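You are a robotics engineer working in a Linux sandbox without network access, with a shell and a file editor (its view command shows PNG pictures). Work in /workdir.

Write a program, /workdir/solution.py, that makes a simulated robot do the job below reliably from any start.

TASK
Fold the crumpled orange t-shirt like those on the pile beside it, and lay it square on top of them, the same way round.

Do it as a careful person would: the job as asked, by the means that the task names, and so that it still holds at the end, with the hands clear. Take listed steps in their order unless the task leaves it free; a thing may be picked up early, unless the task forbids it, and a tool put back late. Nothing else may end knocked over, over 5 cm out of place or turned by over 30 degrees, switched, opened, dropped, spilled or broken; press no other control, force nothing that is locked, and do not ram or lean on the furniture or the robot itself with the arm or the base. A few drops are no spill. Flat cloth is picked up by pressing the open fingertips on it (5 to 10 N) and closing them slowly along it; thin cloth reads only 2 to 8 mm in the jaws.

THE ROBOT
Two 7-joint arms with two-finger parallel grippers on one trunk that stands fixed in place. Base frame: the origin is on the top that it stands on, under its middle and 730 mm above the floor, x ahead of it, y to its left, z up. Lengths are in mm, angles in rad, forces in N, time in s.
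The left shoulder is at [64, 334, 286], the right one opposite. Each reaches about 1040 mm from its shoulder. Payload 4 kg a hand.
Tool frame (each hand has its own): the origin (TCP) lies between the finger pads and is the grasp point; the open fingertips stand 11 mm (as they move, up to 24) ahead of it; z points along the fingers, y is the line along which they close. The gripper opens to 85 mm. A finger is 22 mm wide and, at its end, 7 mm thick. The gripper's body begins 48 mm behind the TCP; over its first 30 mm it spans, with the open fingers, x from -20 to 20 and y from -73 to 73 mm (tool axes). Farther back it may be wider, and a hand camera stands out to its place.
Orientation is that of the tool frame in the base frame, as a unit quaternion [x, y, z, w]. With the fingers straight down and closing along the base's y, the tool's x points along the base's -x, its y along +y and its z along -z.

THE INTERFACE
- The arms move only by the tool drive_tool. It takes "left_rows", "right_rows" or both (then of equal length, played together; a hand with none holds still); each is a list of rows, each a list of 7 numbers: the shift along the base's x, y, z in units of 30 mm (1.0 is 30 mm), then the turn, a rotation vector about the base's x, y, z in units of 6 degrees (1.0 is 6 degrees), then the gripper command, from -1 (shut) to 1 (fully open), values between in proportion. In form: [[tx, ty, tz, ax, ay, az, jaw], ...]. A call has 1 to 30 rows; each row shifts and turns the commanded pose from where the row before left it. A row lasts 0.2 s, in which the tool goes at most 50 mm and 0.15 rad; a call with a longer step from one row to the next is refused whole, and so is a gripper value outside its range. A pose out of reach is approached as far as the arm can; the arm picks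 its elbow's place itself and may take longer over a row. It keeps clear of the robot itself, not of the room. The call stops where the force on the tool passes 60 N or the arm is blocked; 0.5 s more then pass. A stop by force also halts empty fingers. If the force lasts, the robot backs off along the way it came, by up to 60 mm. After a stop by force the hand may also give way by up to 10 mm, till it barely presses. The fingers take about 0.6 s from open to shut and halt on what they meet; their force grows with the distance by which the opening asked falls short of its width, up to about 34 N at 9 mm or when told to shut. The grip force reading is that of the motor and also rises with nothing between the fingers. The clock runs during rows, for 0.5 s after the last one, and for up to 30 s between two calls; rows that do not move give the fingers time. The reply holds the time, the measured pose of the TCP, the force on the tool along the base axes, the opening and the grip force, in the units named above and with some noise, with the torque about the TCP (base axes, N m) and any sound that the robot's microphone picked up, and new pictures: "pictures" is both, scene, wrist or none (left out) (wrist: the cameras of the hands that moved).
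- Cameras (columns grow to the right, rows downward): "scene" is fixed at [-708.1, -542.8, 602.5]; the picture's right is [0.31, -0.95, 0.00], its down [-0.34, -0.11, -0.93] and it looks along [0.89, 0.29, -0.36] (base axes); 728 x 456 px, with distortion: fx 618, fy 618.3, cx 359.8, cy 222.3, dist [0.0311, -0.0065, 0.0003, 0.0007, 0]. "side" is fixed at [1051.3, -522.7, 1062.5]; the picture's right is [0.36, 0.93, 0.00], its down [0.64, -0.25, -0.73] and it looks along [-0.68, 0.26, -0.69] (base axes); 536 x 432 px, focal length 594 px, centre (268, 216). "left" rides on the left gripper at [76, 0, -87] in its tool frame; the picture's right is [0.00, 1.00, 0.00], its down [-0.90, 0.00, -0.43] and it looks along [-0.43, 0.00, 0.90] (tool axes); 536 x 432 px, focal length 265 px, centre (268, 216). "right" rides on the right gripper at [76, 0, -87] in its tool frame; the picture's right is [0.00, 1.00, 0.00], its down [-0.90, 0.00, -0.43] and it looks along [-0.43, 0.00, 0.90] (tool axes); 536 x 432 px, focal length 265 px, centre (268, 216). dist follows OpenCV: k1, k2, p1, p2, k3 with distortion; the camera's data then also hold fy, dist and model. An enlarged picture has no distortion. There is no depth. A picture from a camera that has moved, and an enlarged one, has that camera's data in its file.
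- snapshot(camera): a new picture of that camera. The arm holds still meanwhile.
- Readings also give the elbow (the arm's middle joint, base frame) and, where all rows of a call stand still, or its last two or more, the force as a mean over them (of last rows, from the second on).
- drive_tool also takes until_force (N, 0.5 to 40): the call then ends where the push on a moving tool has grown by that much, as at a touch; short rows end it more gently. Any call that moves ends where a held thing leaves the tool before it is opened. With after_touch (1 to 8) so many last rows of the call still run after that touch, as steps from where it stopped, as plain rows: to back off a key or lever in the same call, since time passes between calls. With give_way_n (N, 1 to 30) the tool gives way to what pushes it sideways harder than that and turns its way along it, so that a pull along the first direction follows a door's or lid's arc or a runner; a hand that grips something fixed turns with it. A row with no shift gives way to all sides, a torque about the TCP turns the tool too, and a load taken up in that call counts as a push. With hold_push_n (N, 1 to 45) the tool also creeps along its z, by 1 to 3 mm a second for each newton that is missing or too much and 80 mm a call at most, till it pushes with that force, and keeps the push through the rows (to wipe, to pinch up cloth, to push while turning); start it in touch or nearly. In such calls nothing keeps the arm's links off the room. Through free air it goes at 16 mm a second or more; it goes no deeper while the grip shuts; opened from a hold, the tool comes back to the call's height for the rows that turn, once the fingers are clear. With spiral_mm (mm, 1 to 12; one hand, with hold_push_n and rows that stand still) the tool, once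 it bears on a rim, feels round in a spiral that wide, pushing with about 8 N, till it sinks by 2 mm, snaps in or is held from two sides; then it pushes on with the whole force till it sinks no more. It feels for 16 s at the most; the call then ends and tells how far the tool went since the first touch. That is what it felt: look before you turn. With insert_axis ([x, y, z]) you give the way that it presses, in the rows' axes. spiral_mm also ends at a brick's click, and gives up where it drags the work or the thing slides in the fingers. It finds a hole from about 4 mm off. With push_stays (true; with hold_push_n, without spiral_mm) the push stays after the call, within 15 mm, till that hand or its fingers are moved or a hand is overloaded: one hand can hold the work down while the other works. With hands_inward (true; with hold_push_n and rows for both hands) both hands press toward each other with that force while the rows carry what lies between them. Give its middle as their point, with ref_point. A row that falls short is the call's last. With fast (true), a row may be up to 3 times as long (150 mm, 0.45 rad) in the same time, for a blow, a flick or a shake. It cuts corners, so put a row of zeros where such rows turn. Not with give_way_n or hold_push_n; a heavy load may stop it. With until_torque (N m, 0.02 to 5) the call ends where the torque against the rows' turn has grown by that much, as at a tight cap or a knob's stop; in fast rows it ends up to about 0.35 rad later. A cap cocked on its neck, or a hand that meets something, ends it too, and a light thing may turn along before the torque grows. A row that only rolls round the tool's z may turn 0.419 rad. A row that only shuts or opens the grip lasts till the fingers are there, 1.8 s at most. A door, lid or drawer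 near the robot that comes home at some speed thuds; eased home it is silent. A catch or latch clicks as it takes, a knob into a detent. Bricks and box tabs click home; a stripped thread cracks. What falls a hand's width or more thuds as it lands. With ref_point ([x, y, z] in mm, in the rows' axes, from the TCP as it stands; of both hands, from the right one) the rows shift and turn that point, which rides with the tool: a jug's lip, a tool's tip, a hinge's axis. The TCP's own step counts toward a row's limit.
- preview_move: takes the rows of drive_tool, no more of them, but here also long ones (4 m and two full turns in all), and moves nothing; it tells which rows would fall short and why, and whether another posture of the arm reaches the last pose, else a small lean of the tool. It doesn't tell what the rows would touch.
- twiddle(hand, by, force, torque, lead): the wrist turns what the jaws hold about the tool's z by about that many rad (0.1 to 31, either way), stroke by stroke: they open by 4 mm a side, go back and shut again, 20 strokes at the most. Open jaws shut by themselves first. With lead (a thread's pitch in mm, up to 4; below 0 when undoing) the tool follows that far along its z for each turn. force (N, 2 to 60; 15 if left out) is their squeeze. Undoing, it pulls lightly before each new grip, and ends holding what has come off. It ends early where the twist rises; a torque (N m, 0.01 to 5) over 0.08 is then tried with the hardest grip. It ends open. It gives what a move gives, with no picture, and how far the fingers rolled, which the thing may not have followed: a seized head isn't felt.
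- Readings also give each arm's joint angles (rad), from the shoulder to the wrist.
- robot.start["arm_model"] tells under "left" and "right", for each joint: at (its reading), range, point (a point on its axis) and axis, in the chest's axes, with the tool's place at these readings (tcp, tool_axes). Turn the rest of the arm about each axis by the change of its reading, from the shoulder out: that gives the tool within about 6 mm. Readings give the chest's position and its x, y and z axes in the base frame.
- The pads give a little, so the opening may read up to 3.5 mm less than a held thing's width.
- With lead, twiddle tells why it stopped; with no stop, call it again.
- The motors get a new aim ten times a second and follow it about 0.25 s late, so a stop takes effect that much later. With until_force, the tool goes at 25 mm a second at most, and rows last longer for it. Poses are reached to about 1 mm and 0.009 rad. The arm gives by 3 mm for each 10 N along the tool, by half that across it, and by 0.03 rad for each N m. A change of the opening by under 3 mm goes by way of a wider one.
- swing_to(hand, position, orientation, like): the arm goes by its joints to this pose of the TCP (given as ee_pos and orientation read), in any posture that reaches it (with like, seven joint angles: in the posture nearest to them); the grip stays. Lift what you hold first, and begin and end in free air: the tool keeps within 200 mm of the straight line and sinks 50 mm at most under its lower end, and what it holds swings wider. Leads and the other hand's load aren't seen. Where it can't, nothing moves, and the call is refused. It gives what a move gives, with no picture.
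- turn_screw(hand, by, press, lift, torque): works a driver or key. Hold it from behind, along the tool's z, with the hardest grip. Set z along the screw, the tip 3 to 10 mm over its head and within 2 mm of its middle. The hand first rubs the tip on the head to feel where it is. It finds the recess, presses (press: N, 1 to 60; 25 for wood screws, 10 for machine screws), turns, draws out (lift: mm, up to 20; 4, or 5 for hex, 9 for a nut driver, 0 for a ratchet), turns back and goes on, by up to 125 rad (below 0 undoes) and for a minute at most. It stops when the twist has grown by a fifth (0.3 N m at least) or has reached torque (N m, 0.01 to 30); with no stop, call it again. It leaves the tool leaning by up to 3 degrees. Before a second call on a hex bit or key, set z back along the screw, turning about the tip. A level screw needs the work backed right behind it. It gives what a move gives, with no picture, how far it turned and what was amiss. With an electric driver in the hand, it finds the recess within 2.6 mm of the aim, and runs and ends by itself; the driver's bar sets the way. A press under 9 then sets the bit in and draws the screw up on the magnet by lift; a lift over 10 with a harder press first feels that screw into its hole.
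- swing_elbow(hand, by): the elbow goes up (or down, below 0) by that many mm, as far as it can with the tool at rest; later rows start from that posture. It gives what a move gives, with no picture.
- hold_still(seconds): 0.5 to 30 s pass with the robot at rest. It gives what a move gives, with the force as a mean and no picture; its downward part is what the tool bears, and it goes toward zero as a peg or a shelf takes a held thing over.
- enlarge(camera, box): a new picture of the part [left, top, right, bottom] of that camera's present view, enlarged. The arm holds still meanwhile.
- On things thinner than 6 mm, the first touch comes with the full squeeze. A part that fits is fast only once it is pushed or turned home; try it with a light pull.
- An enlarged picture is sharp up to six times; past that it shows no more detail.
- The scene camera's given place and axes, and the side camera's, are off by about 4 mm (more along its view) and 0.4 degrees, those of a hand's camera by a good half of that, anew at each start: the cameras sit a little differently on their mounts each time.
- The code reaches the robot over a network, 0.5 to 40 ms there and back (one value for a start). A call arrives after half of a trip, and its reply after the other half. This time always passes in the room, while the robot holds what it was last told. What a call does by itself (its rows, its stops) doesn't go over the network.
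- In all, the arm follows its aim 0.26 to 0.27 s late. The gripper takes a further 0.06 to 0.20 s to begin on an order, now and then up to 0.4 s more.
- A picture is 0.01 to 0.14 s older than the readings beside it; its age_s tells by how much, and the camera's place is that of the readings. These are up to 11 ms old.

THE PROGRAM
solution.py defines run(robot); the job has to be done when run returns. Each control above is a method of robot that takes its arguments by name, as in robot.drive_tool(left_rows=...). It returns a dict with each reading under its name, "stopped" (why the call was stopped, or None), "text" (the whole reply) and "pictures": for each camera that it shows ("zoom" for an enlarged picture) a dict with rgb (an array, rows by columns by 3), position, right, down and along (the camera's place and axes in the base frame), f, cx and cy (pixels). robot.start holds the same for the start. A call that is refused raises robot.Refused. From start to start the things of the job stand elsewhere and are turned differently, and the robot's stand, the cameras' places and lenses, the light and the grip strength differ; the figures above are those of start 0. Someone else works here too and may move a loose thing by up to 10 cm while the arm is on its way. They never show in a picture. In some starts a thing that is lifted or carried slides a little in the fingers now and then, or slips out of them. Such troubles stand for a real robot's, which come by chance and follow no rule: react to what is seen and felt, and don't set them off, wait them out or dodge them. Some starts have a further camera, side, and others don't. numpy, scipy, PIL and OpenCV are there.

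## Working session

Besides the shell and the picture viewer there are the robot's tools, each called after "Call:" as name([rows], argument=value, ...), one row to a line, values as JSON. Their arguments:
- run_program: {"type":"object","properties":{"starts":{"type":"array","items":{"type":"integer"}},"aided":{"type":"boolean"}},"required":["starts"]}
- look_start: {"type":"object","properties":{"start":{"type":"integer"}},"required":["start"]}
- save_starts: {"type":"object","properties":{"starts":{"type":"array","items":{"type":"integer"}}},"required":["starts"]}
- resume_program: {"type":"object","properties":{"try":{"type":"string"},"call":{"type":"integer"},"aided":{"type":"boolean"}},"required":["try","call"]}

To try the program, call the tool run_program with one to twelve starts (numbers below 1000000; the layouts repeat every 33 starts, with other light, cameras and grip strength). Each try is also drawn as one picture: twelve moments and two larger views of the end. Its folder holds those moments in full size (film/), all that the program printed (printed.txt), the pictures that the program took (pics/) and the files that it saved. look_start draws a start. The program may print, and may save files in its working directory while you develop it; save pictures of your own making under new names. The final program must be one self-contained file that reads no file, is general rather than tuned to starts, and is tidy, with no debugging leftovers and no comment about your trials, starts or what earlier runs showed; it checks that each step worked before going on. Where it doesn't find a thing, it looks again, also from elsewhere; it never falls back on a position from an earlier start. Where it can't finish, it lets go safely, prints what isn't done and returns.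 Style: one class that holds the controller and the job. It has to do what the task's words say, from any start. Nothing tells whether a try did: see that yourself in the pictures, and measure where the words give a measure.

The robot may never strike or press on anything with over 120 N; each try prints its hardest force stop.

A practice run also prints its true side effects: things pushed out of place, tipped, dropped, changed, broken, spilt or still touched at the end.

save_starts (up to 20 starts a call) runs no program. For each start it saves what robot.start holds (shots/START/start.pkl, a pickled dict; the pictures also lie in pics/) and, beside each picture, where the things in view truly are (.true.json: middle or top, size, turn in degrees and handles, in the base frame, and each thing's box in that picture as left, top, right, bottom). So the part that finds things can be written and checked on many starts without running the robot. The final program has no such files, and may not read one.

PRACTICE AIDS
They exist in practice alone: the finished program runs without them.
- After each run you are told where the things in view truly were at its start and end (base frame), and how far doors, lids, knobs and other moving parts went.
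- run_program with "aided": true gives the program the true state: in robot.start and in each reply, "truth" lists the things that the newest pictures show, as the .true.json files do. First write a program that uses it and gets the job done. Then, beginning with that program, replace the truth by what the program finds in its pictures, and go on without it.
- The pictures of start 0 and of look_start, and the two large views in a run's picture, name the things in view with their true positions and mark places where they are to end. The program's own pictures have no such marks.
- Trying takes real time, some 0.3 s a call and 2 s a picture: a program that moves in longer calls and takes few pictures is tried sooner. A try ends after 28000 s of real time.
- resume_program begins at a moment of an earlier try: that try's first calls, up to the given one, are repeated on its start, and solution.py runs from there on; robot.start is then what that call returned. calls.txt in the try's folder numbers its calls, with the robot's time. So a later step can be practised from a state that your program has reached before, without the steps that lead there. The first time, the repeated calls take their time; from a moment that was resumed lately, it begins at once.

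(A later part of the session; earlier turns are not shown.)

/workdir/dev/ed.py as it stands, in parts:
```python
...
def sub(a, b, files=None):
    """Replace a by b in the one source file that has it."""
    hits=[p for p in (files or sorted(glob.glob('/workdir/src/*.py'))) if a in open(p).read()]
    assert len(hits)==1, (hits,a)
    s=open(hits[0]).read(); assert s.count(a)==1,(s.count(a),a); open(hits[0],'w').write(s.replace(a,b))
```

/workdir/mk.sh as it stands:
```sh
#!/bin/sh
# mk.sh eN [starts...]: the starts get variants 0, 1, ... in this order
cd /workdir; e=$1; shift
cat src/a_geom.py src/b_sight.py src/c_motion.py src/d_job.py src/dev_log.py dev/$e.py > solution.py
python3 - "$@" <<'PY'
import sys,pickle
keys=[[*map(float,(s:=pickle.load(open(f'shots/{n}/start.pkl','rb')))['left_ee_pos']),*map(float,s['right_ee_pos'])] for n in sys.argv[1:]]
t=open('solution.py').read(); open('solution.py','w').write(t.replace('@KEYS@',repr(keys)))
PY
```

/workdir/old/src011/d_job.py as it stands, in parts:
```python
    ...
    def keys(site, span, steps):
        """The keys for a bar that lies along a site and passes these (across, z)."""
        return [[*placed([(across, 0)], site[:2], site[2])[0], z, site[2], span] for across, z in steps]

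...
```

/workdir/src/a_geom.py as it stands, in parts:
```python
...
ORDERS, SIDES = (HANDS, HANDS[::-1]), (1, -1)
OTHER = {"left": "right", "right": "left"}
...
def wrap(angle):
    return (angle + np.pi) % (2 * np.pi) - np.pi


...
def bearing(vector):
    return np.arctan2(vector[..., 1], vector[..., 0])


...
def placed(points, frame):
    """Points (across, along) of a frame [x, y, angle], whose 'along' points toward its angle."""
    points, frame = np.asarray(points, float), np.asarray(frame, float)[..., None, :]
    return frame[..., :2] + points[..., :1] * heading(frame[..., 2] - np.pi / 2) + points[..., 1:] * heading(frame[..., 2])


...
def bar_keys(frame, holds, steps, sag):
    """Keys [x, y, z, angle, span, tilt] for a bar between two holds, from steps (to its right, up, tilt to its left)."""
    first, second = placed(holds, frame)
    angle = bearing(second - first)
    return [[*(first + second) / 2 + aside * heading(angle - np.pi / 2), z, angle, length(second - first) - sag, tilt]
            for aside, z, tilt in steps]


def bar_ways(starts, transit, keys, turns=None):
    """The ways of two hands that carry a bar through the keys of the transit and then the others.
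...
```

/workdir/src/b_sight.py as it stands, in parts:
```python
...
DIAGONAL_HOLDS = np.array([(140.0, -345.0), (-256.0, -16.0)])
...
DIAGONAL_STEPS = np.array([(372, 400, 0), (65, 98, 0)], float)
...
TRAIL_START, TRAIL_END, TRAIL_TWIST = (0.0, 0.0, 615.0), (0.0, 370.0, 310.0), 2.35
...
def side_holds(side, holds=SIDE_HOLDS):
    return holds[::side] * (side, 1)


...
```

```bash
cd /workdir; cat src/dev_log.py; cat dev/e11.py; cat dev/ri.py; cat dev/mock.py; cat dev/ed.py; cat dev/pl.py
```

```text
import time as _time, sys as _sys, traceback as _tb
_LOG = []


def note(*a):
    with np.printoptions(precision=2, suppress=True, linewidth=220):
        print(*a, file=_LOG[0], flush=True)


def _logged(name):
    f = globals()[name]

    def g(*a, **k):
        r = f(*a, **k); note('  >', name, r); return r
    globals()[name] = g


for _n in ('find_print', 'fit_outline', 'tip_hold', 'crossing'): _logged(_n)


class DevMixin:
    def __init__(self, robot):
        self._t0 = _time.time(); self._n = 0; _LOG[:] = [open('log.txt', 'w')]; self.stage = 'start'; self._cpu = _time.process_time()
        super().__init__(robot)

    def call(self, name, **k):
        cpu = _time.process_time() - self._cpu
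        try: r = super().call(name, **k)
        except Exception as e: note('REFUSED', name, e); raise
        self._n += 1
        if name in ('snapshot', 'enlarge'):
            note(f'#{self._n} {name} {k}')
        else:
            n = len(k.get('left_rows', k.get('right_rows', [])))
            note(f"#{self._n} [{_time.time()-self._t0:.0f} t={r.get('t')} cpu {cpu:.1f}] {name} n={n}", {a: b for a, b in k.items() if 'rows' not in a and name == 'drive_tool'})
            for h in HANDS:
                if h + '_ee_pos' in r:
                    m = self.measured(h)
                    note(f"     {h[0]} {m[:3].round()} {m[3:].round(2)} err {(m-self.pose[h])[:3].round(1)} {np.degrees((rotation(m)*rotation(self.pose[h]).inv()).magnitude()):.1f} F{r[h+'_wrist_force']} w{r[h+'_width']} g{r[h+'_grasp_force']} q{np.round(r[h+'_joint angles'],2)} E{length(arm_shape(h, m)[0][1] - r[h+'_elbow']):.0f}")
            for l in r['text'].split('\n'):
                if not l.startswith(('t:', 'left_', 'right_', 'chest', 'left joints', 'right joints')) and l: note('     !', l[:300])
        for t in r.get('truth', []):
            if 'crew' in t['name']:
                self.truth = t; note('     TRUTH', {a: b for a, b in t.items() if a not in ('name', 'box')})
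            elif t['centre'][2] > 45: self.true_pile = t
        self._cpu = _time.process_time()
        return r

    def true_points(self, frame):
        if not hasattr(self, 'truth'): return ''
        return 'abcdn ' + str(local(np.array(self.truth['own_corners'] + [self.truth['neck']], float)[:, :2], frame).round().tolist())

    def shot(self, tag, cams=False):
        note('SHOT', tag, self._n)
        if cams:
            for cam in ('scene', 'side'):
                if cam in self.robot.start['pictures']: self.call('snapshot', camera=cam)

    def shirt_map(self, centre, reach, z=6.0):
        r = super().shirt_map(centre, reach, z); who = _sys._getframe(1).f_code.co_name
        if who != 'survey':
            self.shot('trail' if who == 'spread' else 'after ' + self.stage, who == 'advance' and self.stage in ('halve', 'lay_on_pile'))
            f, m = find_print(r[0], r[3])
            if m > .2:
                p = local(r[0][r[1]], f)
                note('  extents', [np.round(extent(p, x)).tolist() for x in (-150, -90, 0, 90, 150)], 'widths', [np.round(extent(p[:, ::-1], x)).tolist() for x in (-100, -40, 20, 70)], self.true_points(f))
                if z > 40: note('  END print', local(f[:2], self.pile).round(), round(wrap(f[2] - self.pile[2]), 2), 'out', self.off_pile(r[0][r[1]]).max().round(), self.true_points(self.pile))
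        return r

    def check_unmoved(self, grips):
        self.shot('hover ' + self.stage); super().check_unmoved(grips)

    def plan(self):
        t = _time.process_time(); super().plan()
        note('pile', self.pile, round(self.pile_top, 1), getattr(self, 'true_pile', None)); note('plans', round(_time.process_time() - t, 1), self.halvings, self.openings)

    def follow_pile(self):
        self.shot('hang ' + self.stage); cells = grid(self.pile[:2], 300); cloth, bare, _ = cloth_map(self.pictures, cells, self.pile_top - 8); band = np.abs(self.off_pile(cells) + 20) < 10
        if self.stage == 'lay_on_pile':
            f, m = fit_outline(cells, cloth * 1.0 - bare, OUTLINE, self.pile[2] + np.array([-0.1, 0, 0.1])); note('  pile fit', f - self.pile)
        r = super().follow_pile(); note('  pile band', bare[band].mean().round(3), cloth[band].mean().round(2), r); return r

    def drape(self, ways, *a):
        s = self.slack(ways); note('  drape', list(ways), 'least margin', s.min().round(), 'at', np.unravel_index(s.argmin(), s.shape), 'lean', max(length(w[:, 4:]).max() for w in ways.values()).round(2))
        super().drape(ways, *a)

    def advance(self):
        try: return super().advance()
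        except (RuntimeError, self.robot.Refused) as e:
            note('TROUBLE', e); self.troubles = getattr(self, 'troubles', 0) + 1; self.shot('trouble', True); raise


def _staged(name):
    def g(self, *a, **k):
        self.stage = name; note('STAGE', name, [x for x in a if np.size(x) < 4]); self.stages = getattr(self, 'stages', []) + [name]
        return getattr(ShirtFolder, name)(self, *a, **k)
    setattr(DevMixin, name, g)


for _n in ('pick_up', 'spread', 'halve', 'lay_on_pile'): _staged(_n)


def _smoothed(self, ways):
    r = ShirtFolder.smoothed(self, ways); s = self.slack(r)
    note('    option', list(ways), [w[0, [0, 1, 3]].round(1).tolist() for w in r.values()], '->', [w[-1, [0, 1, 3]].round(1).tolist() for w in r.values()], round(self.carry_cost(ways)), round(self.carry_cost(r)), s.min().round(), list(map(int, np.unravel_index(s.argmin(), s.shape))))
    return r


DevMixin.smoothed = _smoothed


class Dev(DevMixin, ShirtFolder):
    def go(self):
        global STEPS
        STEPS = 7
        try: self.run()
        except KeyboardInterrupt: pass
        except Exception as e: note(_tb.format_exc()); print('ENDED', repr(e)[:150])
        print(getattr(self, 'stages', None))

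    def advance(self):
        if _time.time() - self._t0 > 1900 and self.stage != 'lay_on_pile': raise KeyboardInterrupt
        return super().advance()

    def lay_on_pile(self, *a):
        if 'lay_on_pile' in self.stages: raise KeyboardInterrupt
        DevMixin.lay_on_pile(self, *a)

    def pick_up(self, *a):
        if 'lay_on_pile' in getattr(self, 'stages', []): raise KeyboardInterrupt
        DevMixin.pick_up(self, *a)


def run(robot):
    Dev(robot).go()
"""Mock runs in which the cloth is put into its ideal state after each drape; draws the plans."""
import sys,os,time,importlib.util
sys.path.insert(0,'/workdir/dev')
import mock, numpy as np, cv2
from render import render
spec=importlib.util.spec_from_file_location('S','/workdir/solution.py'); S=importlib.util.module_from_spec(spec); spec.loader.exec_module(S)
log=[]
def put(self,r,frame,kind):
    c=r.c; p=c.uv+(0,98); z=np.full(len(p),3.); air=np.zeros(len(p))
    if kind>=1:
        low=p[:,1]<-130; p[low,1]=-260-p[low,1]; p[:,0]=np.clip(p[:,0],-215,215); air[~low]=2
    if kind==2:
        out=np.abs(p[:,0])>107; p[out,0]=np.sign(p[out,0])*214-p[out,0]; air[out]=-2; z+=66
    if kind==0:
        h=S.DIAGONAL_HOLDS; n=S.heading(S.bearing(h[1]-h[0])+np.pi/2); d=(p-h[0])@n; p[d>0]-=2*d[d>0,None]*n; air[d<=0]=2
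    c.x=np.column_stack([S.placed(p,frame),z]); c.v*=0; c.air=air; c.calm=999; c.pins={}
base=S.ShirtFolder.drape
def drape(self,ways,*pace):
    s=self.slack(ways); loc=sys._getframe(1).f_locals; f=sys._getframe(1)
    while f.f_code.co_name not in ('spread','refold'): f=f.f_back
    frame=f.f_locals['diagonal'] if f.f_code.co_name=='spread' else f.f_locals['frame']; kind=0 if f.f_code.co_name=='spread' else 1 if f.f_back.f_code.co_name=='halve' else 2
    log.append((kind,frame,ways,round(s.min()),tuple(map(int,np.unravel_index(s.argmin(),s.shape))),float(round(max(S.length(w[:,4:]).max() for w in ways.values()),2)),round(min(S.length(w[:,:2]-S.SHOULDER[h][:2]).min() for h,w in ways.items()))))
    base(self,ways,*pace); put(self,self.robot,frame,kind)
S.ShirtFolder.drape=drape
tiles=[]
for s in map(int,sys.argv[1:]):
    d=f'/tmp/mock/{s}'; os.makedirs(d,exist_ok=True); os.chdir(d); t=time.time(); log.clear()
    r=mock.Robot(s,S,render); S.run(r); w={}
    for e in r.worst:
        k=(e[0],e[2]); w[k]=min(w.get(k,0),e[3]) if e[1]!='table' else 'table'
    print(f'start {s}: t={r.t:.0f} awake={r.awake_t:.0f} calls={r.ncall} wall={time.time()-t:.0f}',w,[l[3:] for l in log],flush=True)
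    px=lambda q:(np.stack([750-q[...,1],950-q[...,0]],-1)/3.6).astype(np.int32)
    im=np.full((360,400,3),60,np.uint8); cv2.fillPoly(im,[px(r.table)],(120,165,200))
    cv2.fillPoly(im,[px(r.pile+np.array([(122,107),(122,-107),(-122,-107),(-122,107)])@mock.R2(r.pile_yaw).T)],(30,60,150))
    for c in ((60,330),(60,-330),(0,0)): cv2.circle(im,tuple(map(int,px(np.array(c,float)))),13,(230,230,230),-1)
    for kind,frame,ways,*_ in log[:3]:
        col=[(255,0,0),(0,130,0),(0,0,255)][kind]
        poly=[np.vstack([(167,-367),(172,-92),(216,-103),(270,-9),S.SHOULDERS,(-270,-9)]),S.HALVED,S.PACKET*np.array([(1,1),(1,-1),(-1,-1),(-1,1)])][kind]
        cv2.polylines(im,[px(S.placed(poly,frame))],True,col,2)
        for h,way in ways.items():
            cv2.polylines(im,[px(way)],False,col,1); cv2.putText(im,h[0].upper(),tuple(map(int,px(way[-1]))),0,.45,(255,255,255),1); cv2.circle(im,tuple(map(int,px(way[0]))),3,col,-1)
    cv2.putText(im,str(s),(4,18),0,.6,(0,255,0),2); tiles.append(im)
while len(tiles)%4: tiles.append(0*tiles[0])
cv2.imwrite('/workdir/dev/o.png',np.vstack([np.hstack(tiles[i:i+4]) for i in range(0,len(tiles),4)]))
"""A cheap stand-in for the robot: perfect arms, a one-layer cloth without self-contact, flat-shaded pictures."""
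import os
os.environ['OMP_NUM_THREADS'] = os.environ['OPENBLAS_NUM_THREADS'] = '1'
import numpy as np, cv2, pickle, scipy.sparse as sp
from scipy.spatial import Delaunay
from scipy.spatial.transform import Rotation as Rot
cv2.setNumThreads(1)
HANDS = ('left', 'right')
HALF = [(0, 0), (56, 16), (150, -29), (270, -107), (216, -201), (172, -190), (167, -465), (0, -465)]
KEY = [(-167, -465), (167, -465), (270, -107), (-270, -107), (0, 0)]
# robot place in the table frame and its turn
LAY = {}
for s in (2, 6, 18, 21, 25, 26, 30): LAY[s] = (-303, -248, 0)
for s in (4, 5, 8, 9, 10, 12, 14, 16, 20, 22, 28, 31, 32): LAY[s] = (-403, -247, 0)
LAY.update({11: (-503, -247, 0), 0: (-303, -298, 45), 17: (-404, -298, 45), 24: (-253, -297, 45), 27: (-353, -298, 45), 19: (-703, -348, 45),
            29: (-603, -347, 45), 3: (-753, -398, 45), 13: (-753, -398, 45), 15: (-753, -298, 45), 1: (-703, -247, -45), 23: (-503, -247, -45), 7: (-203, -148, -90)})
TABLE = np.array([(180, 150), (180, -650), (-885, -650), (-1020, -515), (-1020, 150)], float)


def R2(a): return np.array([[np.cos(a), -np.sin(a)], [np.sin(a), np.cos(a)]])


def mesh(h=24):
    out = np.array(HALF[:-1] + [(-x, y) for x, y in HALF[-2:0:-1]], float)
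    pts = []
    for a, b in zip(out, np.roll(out, -1, 0)):
        n = max(1, round(np.linalg.norm(b - a) / h)); pts += [a + (b - a) * i / n for i in range(n)]
    c = out.astype(np.float32)
    for j, y in enumerate(np.arange(-10, -480, -h * .87)):
        for x in np.arange(-288, 290, h) + (j % 2) * h / 2:
            if cv2.pointPolygonTest(c, (float(x), float(y)), True) > h * .55: pts.append((x, y))
    pts = np.array(pts); tri = Delaunay(pts).simplices
    tri = np.array([t for t in tri if cv2.pointPolygonTest(c, tuple(map(float, pts[t].mean(0))), True) > 2])
    return pts, tri


class Cloth:
    def __init__(self, bend=12.):
        self.uv, self.tri = mesh(); n = self.n = len(self.uv); self.dt = dt = .0125
        ed = {}
        for t in self.tri:
            for i in range(3): ed.setdefault(tuple(sorted((t[i], t[(i + 1) % 3]))), []).append(t[(i + 2) % 3])
        E = np.array(list(ed)); m = len(E)
        self.D = sp.csr_matrix((np.tile([1., -1], m), (np.repeat(np.arange(m), 2), E.ravel())), (m, n)); self.DT = self.D.T.tocsr()
        self.L = np.linalg.norm(self.D @ self.uv, axis=1); B = np.zeros((n, n))
        for (a, b), o in ed.items():
            if len(o) == 2:
                ids = [a, b, *o]; w = np.linalg.svd(np.vstack([self.uv[ids].T, np.ones(4)]))[2][-1]; B[np.ix_(ids, ids)] += np.outer(w, w)
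        self.k = 60.; self.A = np.eye(n) + self.k * (self.DT @ self.D).toarray() + bend * dt * dt * 200 * B
        self.pins = {}; self.inv = {}; self.key = [int(np.argmin(np.linalg.norm(self.uv - k, axis=1))) for k in KEY]
        self.x = np.column_stack([self.uv, np.full(n, 2.)]); self.v = np.zeros((n, 3)); self.air = np.zeros(n); self.t = 0; self.calm = 0

    def step(self, targets, ground):
        dt = self.dt; ids = np.concatenate([p[0] for p in self.pins.values()] + [np.zeros(0, int)]); key = tuple(ids)
        if key not in self.inv:
            A = self.A.copy(); A[ids, ids] += 3000; self.inv = {key: np.linalg.inv(A).astype(np.float32)}
        y = self.x + dt * self.v * .985; y[:, 2] -= 9810 * dt * dt; base = y.copy()
        for h, (i, off) in self.pins.items(): base[i] += 3000 * (targets[h][0] + off @ targets[h][1].T)
        g = ground(self.x); lam = getattr(self, 'lam', np.zeros((self.n, 3))); x = self.x + dt * self.v
        for it in range(8):
            d = self.D @ x; d *= (self.k * self.L / np.sqrt((d * d).sum(1) + 1e-9))[:, None]
            x = self.x + self.inv[key] @ (base + lam + self.DT @ d - self.Ax).astype(np.float32) if it else None
            if x is None:
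                self.Ax = self.A @ self.x; self.Ax[ids] += 3000 * self.x[ids]
                x = self.x + self.inv[key] @ (base + lam + self.DT @ d - self.Ax).astype(np.float32)
            lam[:, 2] = np.maximum(0, lam[:, 2] + 1.5 * (g - x[:, 2])); lam[:, :2] -= 1.5 * (x - self.x)[:, :2]
            lam[:, :2] *= np.minimum(1, .6 * lam[:, 2] / np.sqrt((lam[:, :2] ** 2).sum(1) + 1e-12))[:, None]
        x[:, 2] = np.maximum(x[:, 2], np.minimum(g, self.x[:, 2] + 6) - 1)
        self.lam = lam; self.v = (x - self.x) / dt; self.x = x; self.t += dt; self.air[x[:, 2] > g + 18] = self.t


class Refused(Exception): pass


class Robot:
    Refused = Refused

    def __init__(self, start, S=None, render=None, seed=0):
        self.S, self.render, self.rng = S, render, np.random.default_rng(seed + start)
        s0 = pickle.load(open(f'/workdir/shots/{start % 33}/start.pkl', 'rb')); x, y, a = LAY[start % 33]; a = np.radians(a)
        self.to_base = lambda p: (np.asarray(p, float) - (x, y)) @ R2(a)
        self.table, self.pile, self.pile_yaw = self.to_base(TABLE), self.to_base((0, 0)), -a
        self.p = {h: np.array(s0[h + '_ee_pos'], float) for h in HANDS}; self.r = {h: Rot.from_quat(s0[h + '_orientation']) for h in HANDS}
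        self.w = {h: 85. for h in HANDS}; self.t = 0; self.awake_t = 0; self.awake = False; self.worst = []; self.frames = []; self.ncall = 0; self.hook = None
        self.c = c = Cloth()
        import json, glob
        tr = [t for f in glob.glob(f'/workdir/shots/{start % 33}/pics/*.true.json') for t in (lambda j: j if isinstance(j, list) else j.get('things', j.get('truth')))(json.load(open(f))) if 'crew' in t['name']][0]
        cen, tip = np.array(tr['centre'][:2]), np.array(tr['own_corners'][3][:2]); u = (tip - cen) / np.linalg.norm(tip - cen)
        # a heap: zigzag pleats both ways, with one sleeve sticking out
        d = c.uv - KEY[3]; e1 = np.array([.8, -.6]); s, n = d @ e1, d @ np.array([.6, .8])
        zig = lambda v, w: w / 2 - np.abs((v + w / 2) % (2 * w) - w)
        al = np.where(s < 150, 150 - s, zig(s - 150, 130)); ac = zig(n, 130)
        c.x = np.column_stack([cen + al[:, None] * u + ac[:, None] * np.array([-u[1], u[0]]), 3 + s * .06 + np.abs(n) * .05 * (s > 80)])
        self.start = self.reply(None, HANDS); self.start['pictures'] = self.pictures(HANDS) if render else {}

    def ground(self, x):
        q = (x[:, :2] - self.pile) @ R2(self.pile_yaw); g = np.where((np.abs(q[:, 0]) < 122) & (np.abs(q[:, 1]) < 107), 64., 2.)
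        return g

    def off_table(self):
        t = self.table.astype(np.float32); return max(-cv2.pointPolygonTest(t, tuple(map(float, p[:2])), True) for p in self.c.x[::3] if p[2] < 30) if (self.c.x[::3, 2] < 30).any() else -99

    def pictures(self, cams): return {h: self.render(self, h) for h in cams} if self.render else {}

    def reply(self, pictures, moved):
        c = self.c; r = {'stopped': None, 'text': '', 't': round(self.t, 1), 'pictures': self.pictures(moved) if pictures in ('wrist', 'both') else {}}
        for h in HANDS:
            held = h in c.pins
            r.update({h + '_ee_pos': self.p[h].round(1).tolist(), h + '_orientation': self.r[h].as_quat().tolist(), h + '_width': max(self.w[h], 3. if held else .1),
                      h + '_grasp_force': 35. * (self.w[h] < 3), h + '_wrist_force': [0, 0, 0], h + '_joint angles': [0] * 7, h + '_elbow': self.elbow(h)})
        box = cv2.boxPoints(cv2.minAreaRect(c.x[:, :2].astype(np.float32)))
        r['truth'] = [{'name': 'crew', 'centre': c.x.mean(0).round().tolist(), 'own_corners': c.x[c.key[:4]].round().tolist(), 'neck': c.x[c.key[4]].round().tolist(),
                       'corners': np.column_stack([box, 0 * box[:, 0]]).round().tolist(), 'lies_open': .9, 'top_z': c.x[:, 2].max().round()},
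                      {'name': 'folded', 'centre': [*self.pile, 52], 'yaw': 90 + np.degrees(self.pile_yaw)}]
        return r

    def elbow(self, h):
        S = self.S; f = S.ShirtFolder.__new__(S.ShirtFolder); f.reply = {h + '_ee_pos': self.p[h], h + '_orientation': self.r[h].as_quat()}
        return S.arm_shape(h, f.measured(h))[0][1].tolist()

    def check(self):
        S = self.S
        if S is None: return
        poses = {}
        for h in HANDS:
            f = S.ShirtFolder.__new__(S.ShirtFolder); f.reply = {h + '_ee_pos': self.p[h], h + '_orientation': self.r[h].as_quat()}; poses[h] = f.measured(h)
        m = S.margins(poses)
        if m.min() < -3: self.worst.append((self.ncall, round(self.t, 1), int(m.argmin()), round(m.min())))

    def advance(self, goals, dur):
        c = self.c; n = max(1, round(dur / c.dt)); start = {h: (self.p[h].copy(), self.r[h]) for h in HANDS}
        if c.pins: c.calm = 0
        if self.awake and c.calm < 80:
            rv = {h: (goals[h][1] * start[h][1].inv()).as_rotvec() for h in goals}
            for i in range(1, n + 1):
                tg = {h: (start[h][0] + (goals[h][0] - start[h][0]) * i / n, (Rot.from_rotvec(rv[h] * i / n) * start[h][1]).as_matrix()) if h in goals else (start[h][0], start[h][1].as_matrix()) for h in c.pins}
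                c.step(tg, self.ground); c.calm += 1
        for h in goals: self.p[h], self.r[h] = goals[h]
        self.t += dur; self.awake_t += dur * self.awake; self.check()

    def jaw(self, h, w):
        c = self.c
        if w < 3 <= self.w[h]:
            M = self.r[h].as_matrix(); loc = (c.x - self.p[h]) @ M; self.w[h] = 36
            i = np.where((np.abs(loc[:, 0]) < 17) & (np.abs(loc[:, 1]) < self.w[h] / 2 + 2) & (loc[:, 2] < 30) & (loc[:, 2] > -10))[0]
            if len(i) and (not self.awake or any(self.p[k][2] > 150 for k in c.pins)):
                corner = min(c.key[:4], key=lambda k: np.linalg.norm(c.x[k] - self.p[h]) - .3 * max([np.linalg.norm(c.uv[k] - c.uv[v[0][0]]) for v in c.pins.values()] + [0]))
                if np.linalg.norm(c.x[corner] - self.p[h]) < 90: i = np.where(np.linalg.norm(c.uv - c.uv[corner], axis=1) < 36)[0]; loc[i] = np.clip(loc[i] - loc[i].mean(0), -15, 15) + (0, 0, 18)
            if len(i):
                off = loc[i].copy(); off[:, 2] = np.minimum(off[:, 2], 21) - .3 * (self.w[h] / 2 - np.abs(off[:, 1])); off[:, 1] *= .8
                c.pins[h] = (i, off); self.awake = True
        if w > 8 and h in c.pins: del c.pins[h]
        self.w[h] = w

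    def drive_tool(self, left_rows=None, right_rows=None, pictures=None, fast=False, hold_push_n=None, until_force=None):
        rows = {h: np.array(r, float) for h, r in (('left', left_rows), ('right', right_rows)) if r is not None}; self.ncall += 1
        n = {len(r) for r in rows.values()}; assert len(n) == 1 and 1 <= min(n) <= 30, n
        assert not (fast and hold_push_n)
        for r in rows.values():
            assert np.isfinite(r).all() and np.abs(r[:, 6]).max() <= 1
            assert np.linalg.norm(r[:, :3], axis=1).max() * 30 <= 50 * (3 if fast else 1) and np.radians(np.linalg.norm(r[:, 3:6], axis=1).max() * 6) <= .15 * (3 if fast else 1), r
        if hold_push_n:
            for h in rows:
                z = self.r[h].apply([0, 0, 1]); gap = self.p[h][2] - 24 * -z[2] - self.ground(self.p[h][None])[0] + 2
                self.advance({h: (self.p[h] + z * gap / -z[2], self.r[h])}, max(.1, gap / 20))
        for i in range(min(n)):
            goals = {h: (self.p[h] + 30 * r[i, :3], Rot.from_rotvec(r[i, 3:6] * 6, degrees=True) * self.r[h]) for h, r in rows.items()}
            dw = max(abs((r[i, 6] + 1) * 42.5 - self.w[h]) for h, r in rows.items()); still = all(np.abs(r[i, :6]).max() < 1e-6 for r in rows.values())
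            for h, r in rows.items():
                self.jaw(h, (r[i, 6] + 1) * 42.5)
                if goals[h][0][2] < 12: self.worst.append((self.ncall, 'table', h, goals[h][0].round()))
            self.advance(goals, .7 if still and dw > 2 else .2)
            if self.hook: self.hook(self)
        self.advance({}, .5); self.frames.append((self.ncall, self.t, self.c.x.copy(), self.c.air.copy(), {h: self.p[h].copy() for h in HANDS}))
        return self.reply(pictures, list(rows))

    def swing_to(self, hand, position, orientation, like=None):
        S = self.S; f = S.ShirtFolder.__new__(S.ShirtFolder); ends = []; self.ncall += 1
        for p, q in ((self.p[hand], self.r[hand].as_quat()), (position, orientation)):
            f.reply = {hand + '_ee_pos': p, hand + '_orientation': q}; ends.append(f.measured(hand))
        ends = np.array(ends); base = S.SHOULDER[hand][:2]; az = S.azimuth(hand, ends); rad = S.length(ends[:, :2] - base)
        dur = 1 + max(abs(az[1] - az[0]), abs(np.diff(ends[:, 3] - az)[0])) / .4; n = round(dur / .2)
        for s in (1 - np.cos(np.pi * np.arange(1, n + 1) / n)) / 2:
            pose = S.blend(*ends, s); a = S.blend(*az, s); pose[:2] = base + S.blend(*rad, s) * S.heading(a)
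            pose[4:] = S.blend(R2(a - az[0]) @ ends[0, 4:], R2(a - az[1]) @ ends[1, 4:], s)
            self.advance({hand: (pose[:3], S.rotation(pose))}, .2)
        return self.reply(None, [])

    def snapshot(self, camera):
        self.t += .05; r = self.reply(None, [])
        if camera in HANDS: r['pictures'] = self.pictures([camera])
        return r

    def enlarge(self, camera, box):
        self.t += .05; r = self.reply(None, [])
        if self.render: r['pictures'] = {'zoom': self.render(self, camera, box)}
        return r

    def hold_still(self, seconds):
        self.advance({}, seconds); return self.reply(None, [])

    def film(self, path, pick=None, cols=8, scale=5.):
        tiles = []
        for k, t, x, air, p in (self.frames if pick is None else [self.frames[i] for i in pick]):
            px = lambda q: (np.stack([800 - q[..., 1], 1000 - q[..., 0]], -1) / scale).astype(np.int32)
            im = np.full((int(1800 / scale), int(1600 / scale), 3), 60, np.uint8); cv2.fillPoly(im, [px(self.table)], (120, 165, 200))
            cv2.fillPoly(im, [px(self.pile + np.array([(122, 107), (122, -107), (-122, -107), (-122, 107)]) @ R2(self.pile_yaw).T)], (30, 60, 150))
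            T = self.c.tri; nz = np.cross(x[T[:, 1]] - x[T[:, 0]], x[T[:, 2]] - x[T[:, 0]])[:, 2]
            for i in np.lexsort((x[T, 2].mean(1), air[T].mean(1))):
                col = (45, 100, 220) if nz[i] > 0 else (160, 90, 60)
                if self.c.uv[T[i], 1].mean() > -40 and abs(self.c.uv[T[i], 0].mean()) < 70: col = (0, 255, 255)
                cv2.fillConvexPoly(im, px(x[T[i]]), col)
            for c in ((60, 330), (60, -330), (0, 0)): cv2.circle(im, tuple(map(int, px(np.array(c, float)))), int(46 / scale), (230, 230, 230), -1)
            for h, c in zip(HANDS, ((60, 330), (60, -330))):
                cv2.line(im, tuple(map(int, px(np.array(c, float)))), tuple(map(int, px(p[h]))), (255, 255, 255), 1); cv2.putText(im, '%d' % p[h][2], tuple(map(int, px(p[h]))), 0, .35, (0, 255, 0))
            cv2.putText(im, f'#{k} {t:.0f}s', (3, 14), 0, .45, (255, 255, 255)); tiles.append(im)
        while len(tiles) % cols: tiles.append(0 * tiles[0])
        cv2.imwrite(path, np.vstack([np.hstack(tiles[i:i + cols]) for i in range(0, len(tiles), cols)]))
import glob
def sub(a, b, files=None):
    """Replace a by b in the one source file that has it."""
    hits=[p for p in (files or sorted(glob.glob('/workdir/src/*.py'))) if a in open(p).read()]
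    assert len(hits)==1, (hits,a)
    s=open(hits[0]).read(); assert s.count(a)==1,(s.count(a),a); open(hits[0],'w').write(s.replace(a,b))
"""Planning alone, on the true table; draws the plans."""
import sys,os,time,importlib.util,io
sys.path.insert(0,'/workdir/dev')
import mock, numpy as np, cv2
spec=importlib.util.spec_from_file_location('S','/workdir/solution.py'); S=importlib.util.module_from_spec(spec); spec.loader.exec_module(S)
np.set_printoptions(precision=2,suppress=True,linewidth=200)
def folder(s):
    x,y,a=mock.LAY[s]; a=np.radians(a); tb=lambda p:(np.asarray(p,float)-(x,y))@mock.R2(a)
    f=S.ShirtFolder.__new__(S.ShirtFolder); f.area=S.grid((300,0),900,5.); T=tb(mock.TABLE)
    m=np.zeros(f.area.shape[:2],np.uint8); cv2.fillPoly(m,[((T-f.area[0,0])/5).round().astype(np.int32)[:,::-1]],1); f.table=S.depth_inside(m>0,5.)
    f.pile=np.array([*tb((0,0)),S.wrap(np.pi-a)]); f.pile_top=62.; f.openings={}; f.halvings={}; f.T=T; return f
def poses(frame,moment):
    P={}
    for h,(u,v,z,t,_) in moment.items():
        xy=S.placed([(u,v)],frame)[0]; yaw=S.facing(h,xy,frame[2]+t,2.6); P[h]=S.posed(h,xy,z,yaw) if z else S.pinch_pose(h,xy,yaw)
    return P
if __name__=='__main__':
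  tiles=[]
  for s in map(int,sys.argv[1:]):
    f=folder(s); calls=[]; base=S.ShirtFolder.site
    def site(self,cloth,over,stages,near):
        r=base(self,cloth,over,stages,near); calls.append((r,cloth,stages,near)); return r
    f.site=site.__get__(f); t=time.time(); f.plan(); t=time.time()-t
    px=lambda q:(np.stack([750-q[...,1],900-q[...,0]],-1)/3.4).astype(np.int32)
    im=np.full((310,440,3),60,np.uint8); cv2.fillPoly(im,[px(f.T)],(120,165,200))
    cv2.fillPoly(im,[px(S.placed(S.PACKET*np.array([(1,1),(1,-1),(-1,-1),(-1,1)]),f.pile))],(30,60,150))
    for c in ((60,330),(60,-330),(0,0)): cv2.circle(im,tuple(map(int,px(np.array(c,float)))),14,(230,230,230),-1)
    op=min(f.openings.values(),key=lambda v:v[0]); near=[c for c in calls if c[0][1] is op[2]][0][3]; hv=[v for v in f.halvings.values() if (v[1][:2]==near[:2]).all()][0]
    print(s,'t %.1f'%t,'halvings',[round(v[0]) for v in f.halvings.values()],'openings',{k:(round(v[0]),v[3]) for k,v in f.openings.items()})
    for name,frame,col in (('trail',op[1],(0,200,200)),('diag',op[2],(255,0,0)),('half',hv[1],(0,130,0))):
        (cost,_),cloth,stages,_=[c for c in calls if c[0][1] is frame][0]
        poly={'diag':np.vstack([(172,-200),(172,-92),(216,-103),(270,-9),S.SHOULDERS,(-270,-9)])*(op[3],1),'half':S.HALVED,'trail':np.array([(0,0),(0,370.)])}[name]
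        cv2.polylines(im,[px(S.placed(poly,frame))],name=='half',col,2); out=[]
        for m in stages:
            P=poses(frame,m); sl=f.slack(P); out.append('%d(m%d@%d l%.1f)'%(f.strain(frame[None],m)[0],sl.min(),sl.argmin(),max(S.length(p[4:]) for p in P.values())))
            for h,p in P.items(): cv2.putText(im,h[0].upper() if p[2]<30 else h[0],tuple(map(int,px(p)+(-4,4))),0,.42,tuple(c*.7 for c in col),1)
        print('    ',name,round(cost),frame.round(1),*out)
    cv2.putText(im,str(s),(4,18),0,.6,(0,255,0),2); tiles.append(im)
  while len(tiles)%4: tiles.append(0*tiles[0])
  cv2.imwrite('/workdir/dev/o.png',np.vstack([np.hstack(tiles[i:i+4]) for i in range(0,len(tiles),4)]))
```

```bash
cd /workdir; cat > /tmp/e.py <<'EOF'
import sys; sys.path.insert(0,'/workdir/dev')
from ed import sub
sub('''        _, trail, diagonal = self.openings[top]
        hem, tip = placed(DIAGONAL_HOLDS, diagonal)
''','''        _, trail, diagonal, side = self.openings[top]
        hem, tip = placed(DIAGONAL_HOLDS * (side, 1), diagonal)
''')
sub('''(_, trail, diagonal), yaw = OTHER''','''(_, trail, diagonal, side), yaw = OTHER''')
sub('''        keys = bar_keys(diagonal, DIAGONAL_HOLDS, DIAGONAL_STEPS, 34 + 0.85 * max(along.min() - 45, 0))
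        angle, ends = keys[0][3], placed(DIAGONAL_HOLDS, diagonal)
''','''        keys = bar_keys(diagonal, side_holds(side, DIAGONAL_HOLDS), DIAGONAL_STEPS, 34 + 0.85 * max(along.min() - 45, 0))
        ends = placed(DIAGONAL_HOLDS * (side, 1), diagonal)
        angle = bearing(ends[1] - ends[0])
''')
sub('''        turns = {hem: hem_yaw + turn - angle, top: yaw - TRAIL_TWIST + wrap(angle - trail[2]) - angle}
''','''        turns = {hem: hem_yaw + turn - keys[0][3], top: yaw - TRAIL_TWIST + wrap(angle - trail[2]) - keys[0][3]}
''')
sub('''bar_ways({hem: self.pose[hem], top: self.pose[top]}, keys[:1]''','''bar_ways({hand: self.pose[hand] for hand in (hem, top)[::side]}, keys[:1]''')
sub('''itertools.product(self.halvings.items(), SIDES):''','''itertools.product(self.halvings.items(), LAYS):''')
sub('''STEPS = 14''','''STEPS = 14
LAYS = SIDES''')
EOF
python3 /tmp/e.py; sed -i 's/^LAYS = SIDES/LAYS = (1,)/' src/d_job.py; ./mk.sh e11; python3 dev/pl.py 0 17 24 27 2 4 11 19
```

```text
0 t 3.0 halvings [17060, 23951] openings {'right': (40778, 1), 'left': (39572, 1)}
     trail 1986 [ 357.  -262.     2.4] 40(m40@1 l0.1) 49(m32@30 l0.0) 1077(m42@0 l0.8)
     diag 20527 [248.    6.    2.5] 1471(m13@33 l0.0) 2947(m5@54 l0.0) 11838(m1@55 l0.6)
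     half 15094 [ 252.  -185.    -2.5] 1143(m11@77 l0.0) 1888(m15@68 l0.1) 1006(m10@68 l0.0) 6395(m6@46 l0.1)
17 t 3.0 halvings [5544, 8628] openings {'right': (9616, 1), 'left': (10837, 1)}
     trail 483 [233.   46.   -1.5] 16(m39@61 l0.1) 0(m50@14 l0.0) 254(m49@0 l0.4)
     diag 3589 [ 267.  -181.    -2.4] 144(m29@14 l0.1) 1276(m13@67 l0.0) 1943(m7@19 l0.3)
     half 3441 [ 271.  -212.    -2.7] 143(m30@78 l0.0) 45(m52@19 l0.2) 6(m37@68 l0.0) 1119(m20@19 l0.1)
24 t 2.8 halvings [60028, 41914] openings {'right': (112079, 1), 'left': (73052, 1)}
     trail 2039 [127.   56.    1.4] 490(m20@67 l0.2) 165(m27@30 l0.0) 252(m40@1 l0.4)
     diag 29098 [186.  -76.    0.6] 8609(m-13@34 l0.0) 6535(m1@17 l0.7) 9058(m-10@55 l0.0)
     half 30697 [ 228.  -126.     0.7] 14346(m-8@40 l0.3) 1400(m16@52 l0.0) 8635(m21@52 l0.1) 0(m62@2 l0.0)
27 t 3.5 halvings [8040, 13069] openings {'right': (17186, 1), 'left': (17146, 1)}
     trail 1553 [350.  116.    2.2] 233(m40@35 l0.4) 0(m65@22 l0.0) 231(m52@2 l0.4)
     diag 7554 [263.  -21.    2.4] 455(m25@33 l0.1) 984(m16@51 l0.0) 2944(m10@55 l0.6)
     half 6331 [ 259.  -192.    -2.6] 378(m23@77 l0.0) 103(m31@14 l0.2) 382(m20@68 l0.0) 2457(m20@46 l0.1)
2 t 3.1 halvings [4370, 4716] openings {'right': (6647, 1), 'left': (11321, 1)}
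     trail 547 [345.   30.   -1.6] 0(m62@19 l0.0) 0(m124@31 l0.0) 318(m41@0 l0.5)
     diag 1731 [ 322.  -114.    -2.4] 0(m39@14 l0.0) 147(m29@69 l0.0) 830(m18@19 l0.3)
     half 1357 [ 275.  -103.     2.9] 0(m71@15 l0.0) 273(m31@60 l0.4) 159(m30@54 l0.0) 396(m21@19 l0.1)
4 t 3.4 halvings [2308, 3301] openings {'right': (3535, 1), 'left': (6406, 1)}
     trail 666 [384.   -2.   -1.6] 0(m59@70 l0.0) 0(m144@28 l0.0) 322(m41@0 l0.5)
     diag 561 [ 412.  -122.    -2.5] 0(m86@67 l0.0) 27(m35@70 l0.0) 126(m41@19 l0.3)
     half 667 [357.  -87.   -2.9] 24(m35@43 l0.0) 0(m42@60 l0.0) 100(m30@70 l0.0) 23(m36@19 l0.1)
11 t 3.4 halvings [2749, 3955] openings {'right': (3526, 1), 'left': (4746, 1)}
     trail 638 [446.  -60.   -2.1] 3(m44@19 l0.0) 0(m178@6 l0.0) 348(m41@0 l0.5)
     diag 139 [345. -99.  -3.] 20(m49@19 l0.1) 0(m39@51 l0.0) 56(m43@19 l0.2)
     half 549 [396. -83.  -3.] 20(m35@43 l0.0) 0(m40@60 l0.0) 0(m62@5 l0.0) 5(m40@19 l0.1)
19 t 3.5 halvings [6263, 7045] openings {'right': (7350, 1), 'left': (7904, 1)}
     trail 507 [ 470.  -154.    -1.9] 0(m43@61 l0.0) 0(m86@0 l0.0) 294(m43@0 l0.4)
     diag 580 [ 407.  -320.    -2.8] 0(m122@16 l0.0) 1(m39@54 l0.0) 122(m38@19 l0.3)
     half 490 [ 450.  -131.     2.6] 0(m40@77 l0.0) 0(m83@19 l0.0) 60(m41@0 l0.2) 0(m45@19 l0.0)
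```

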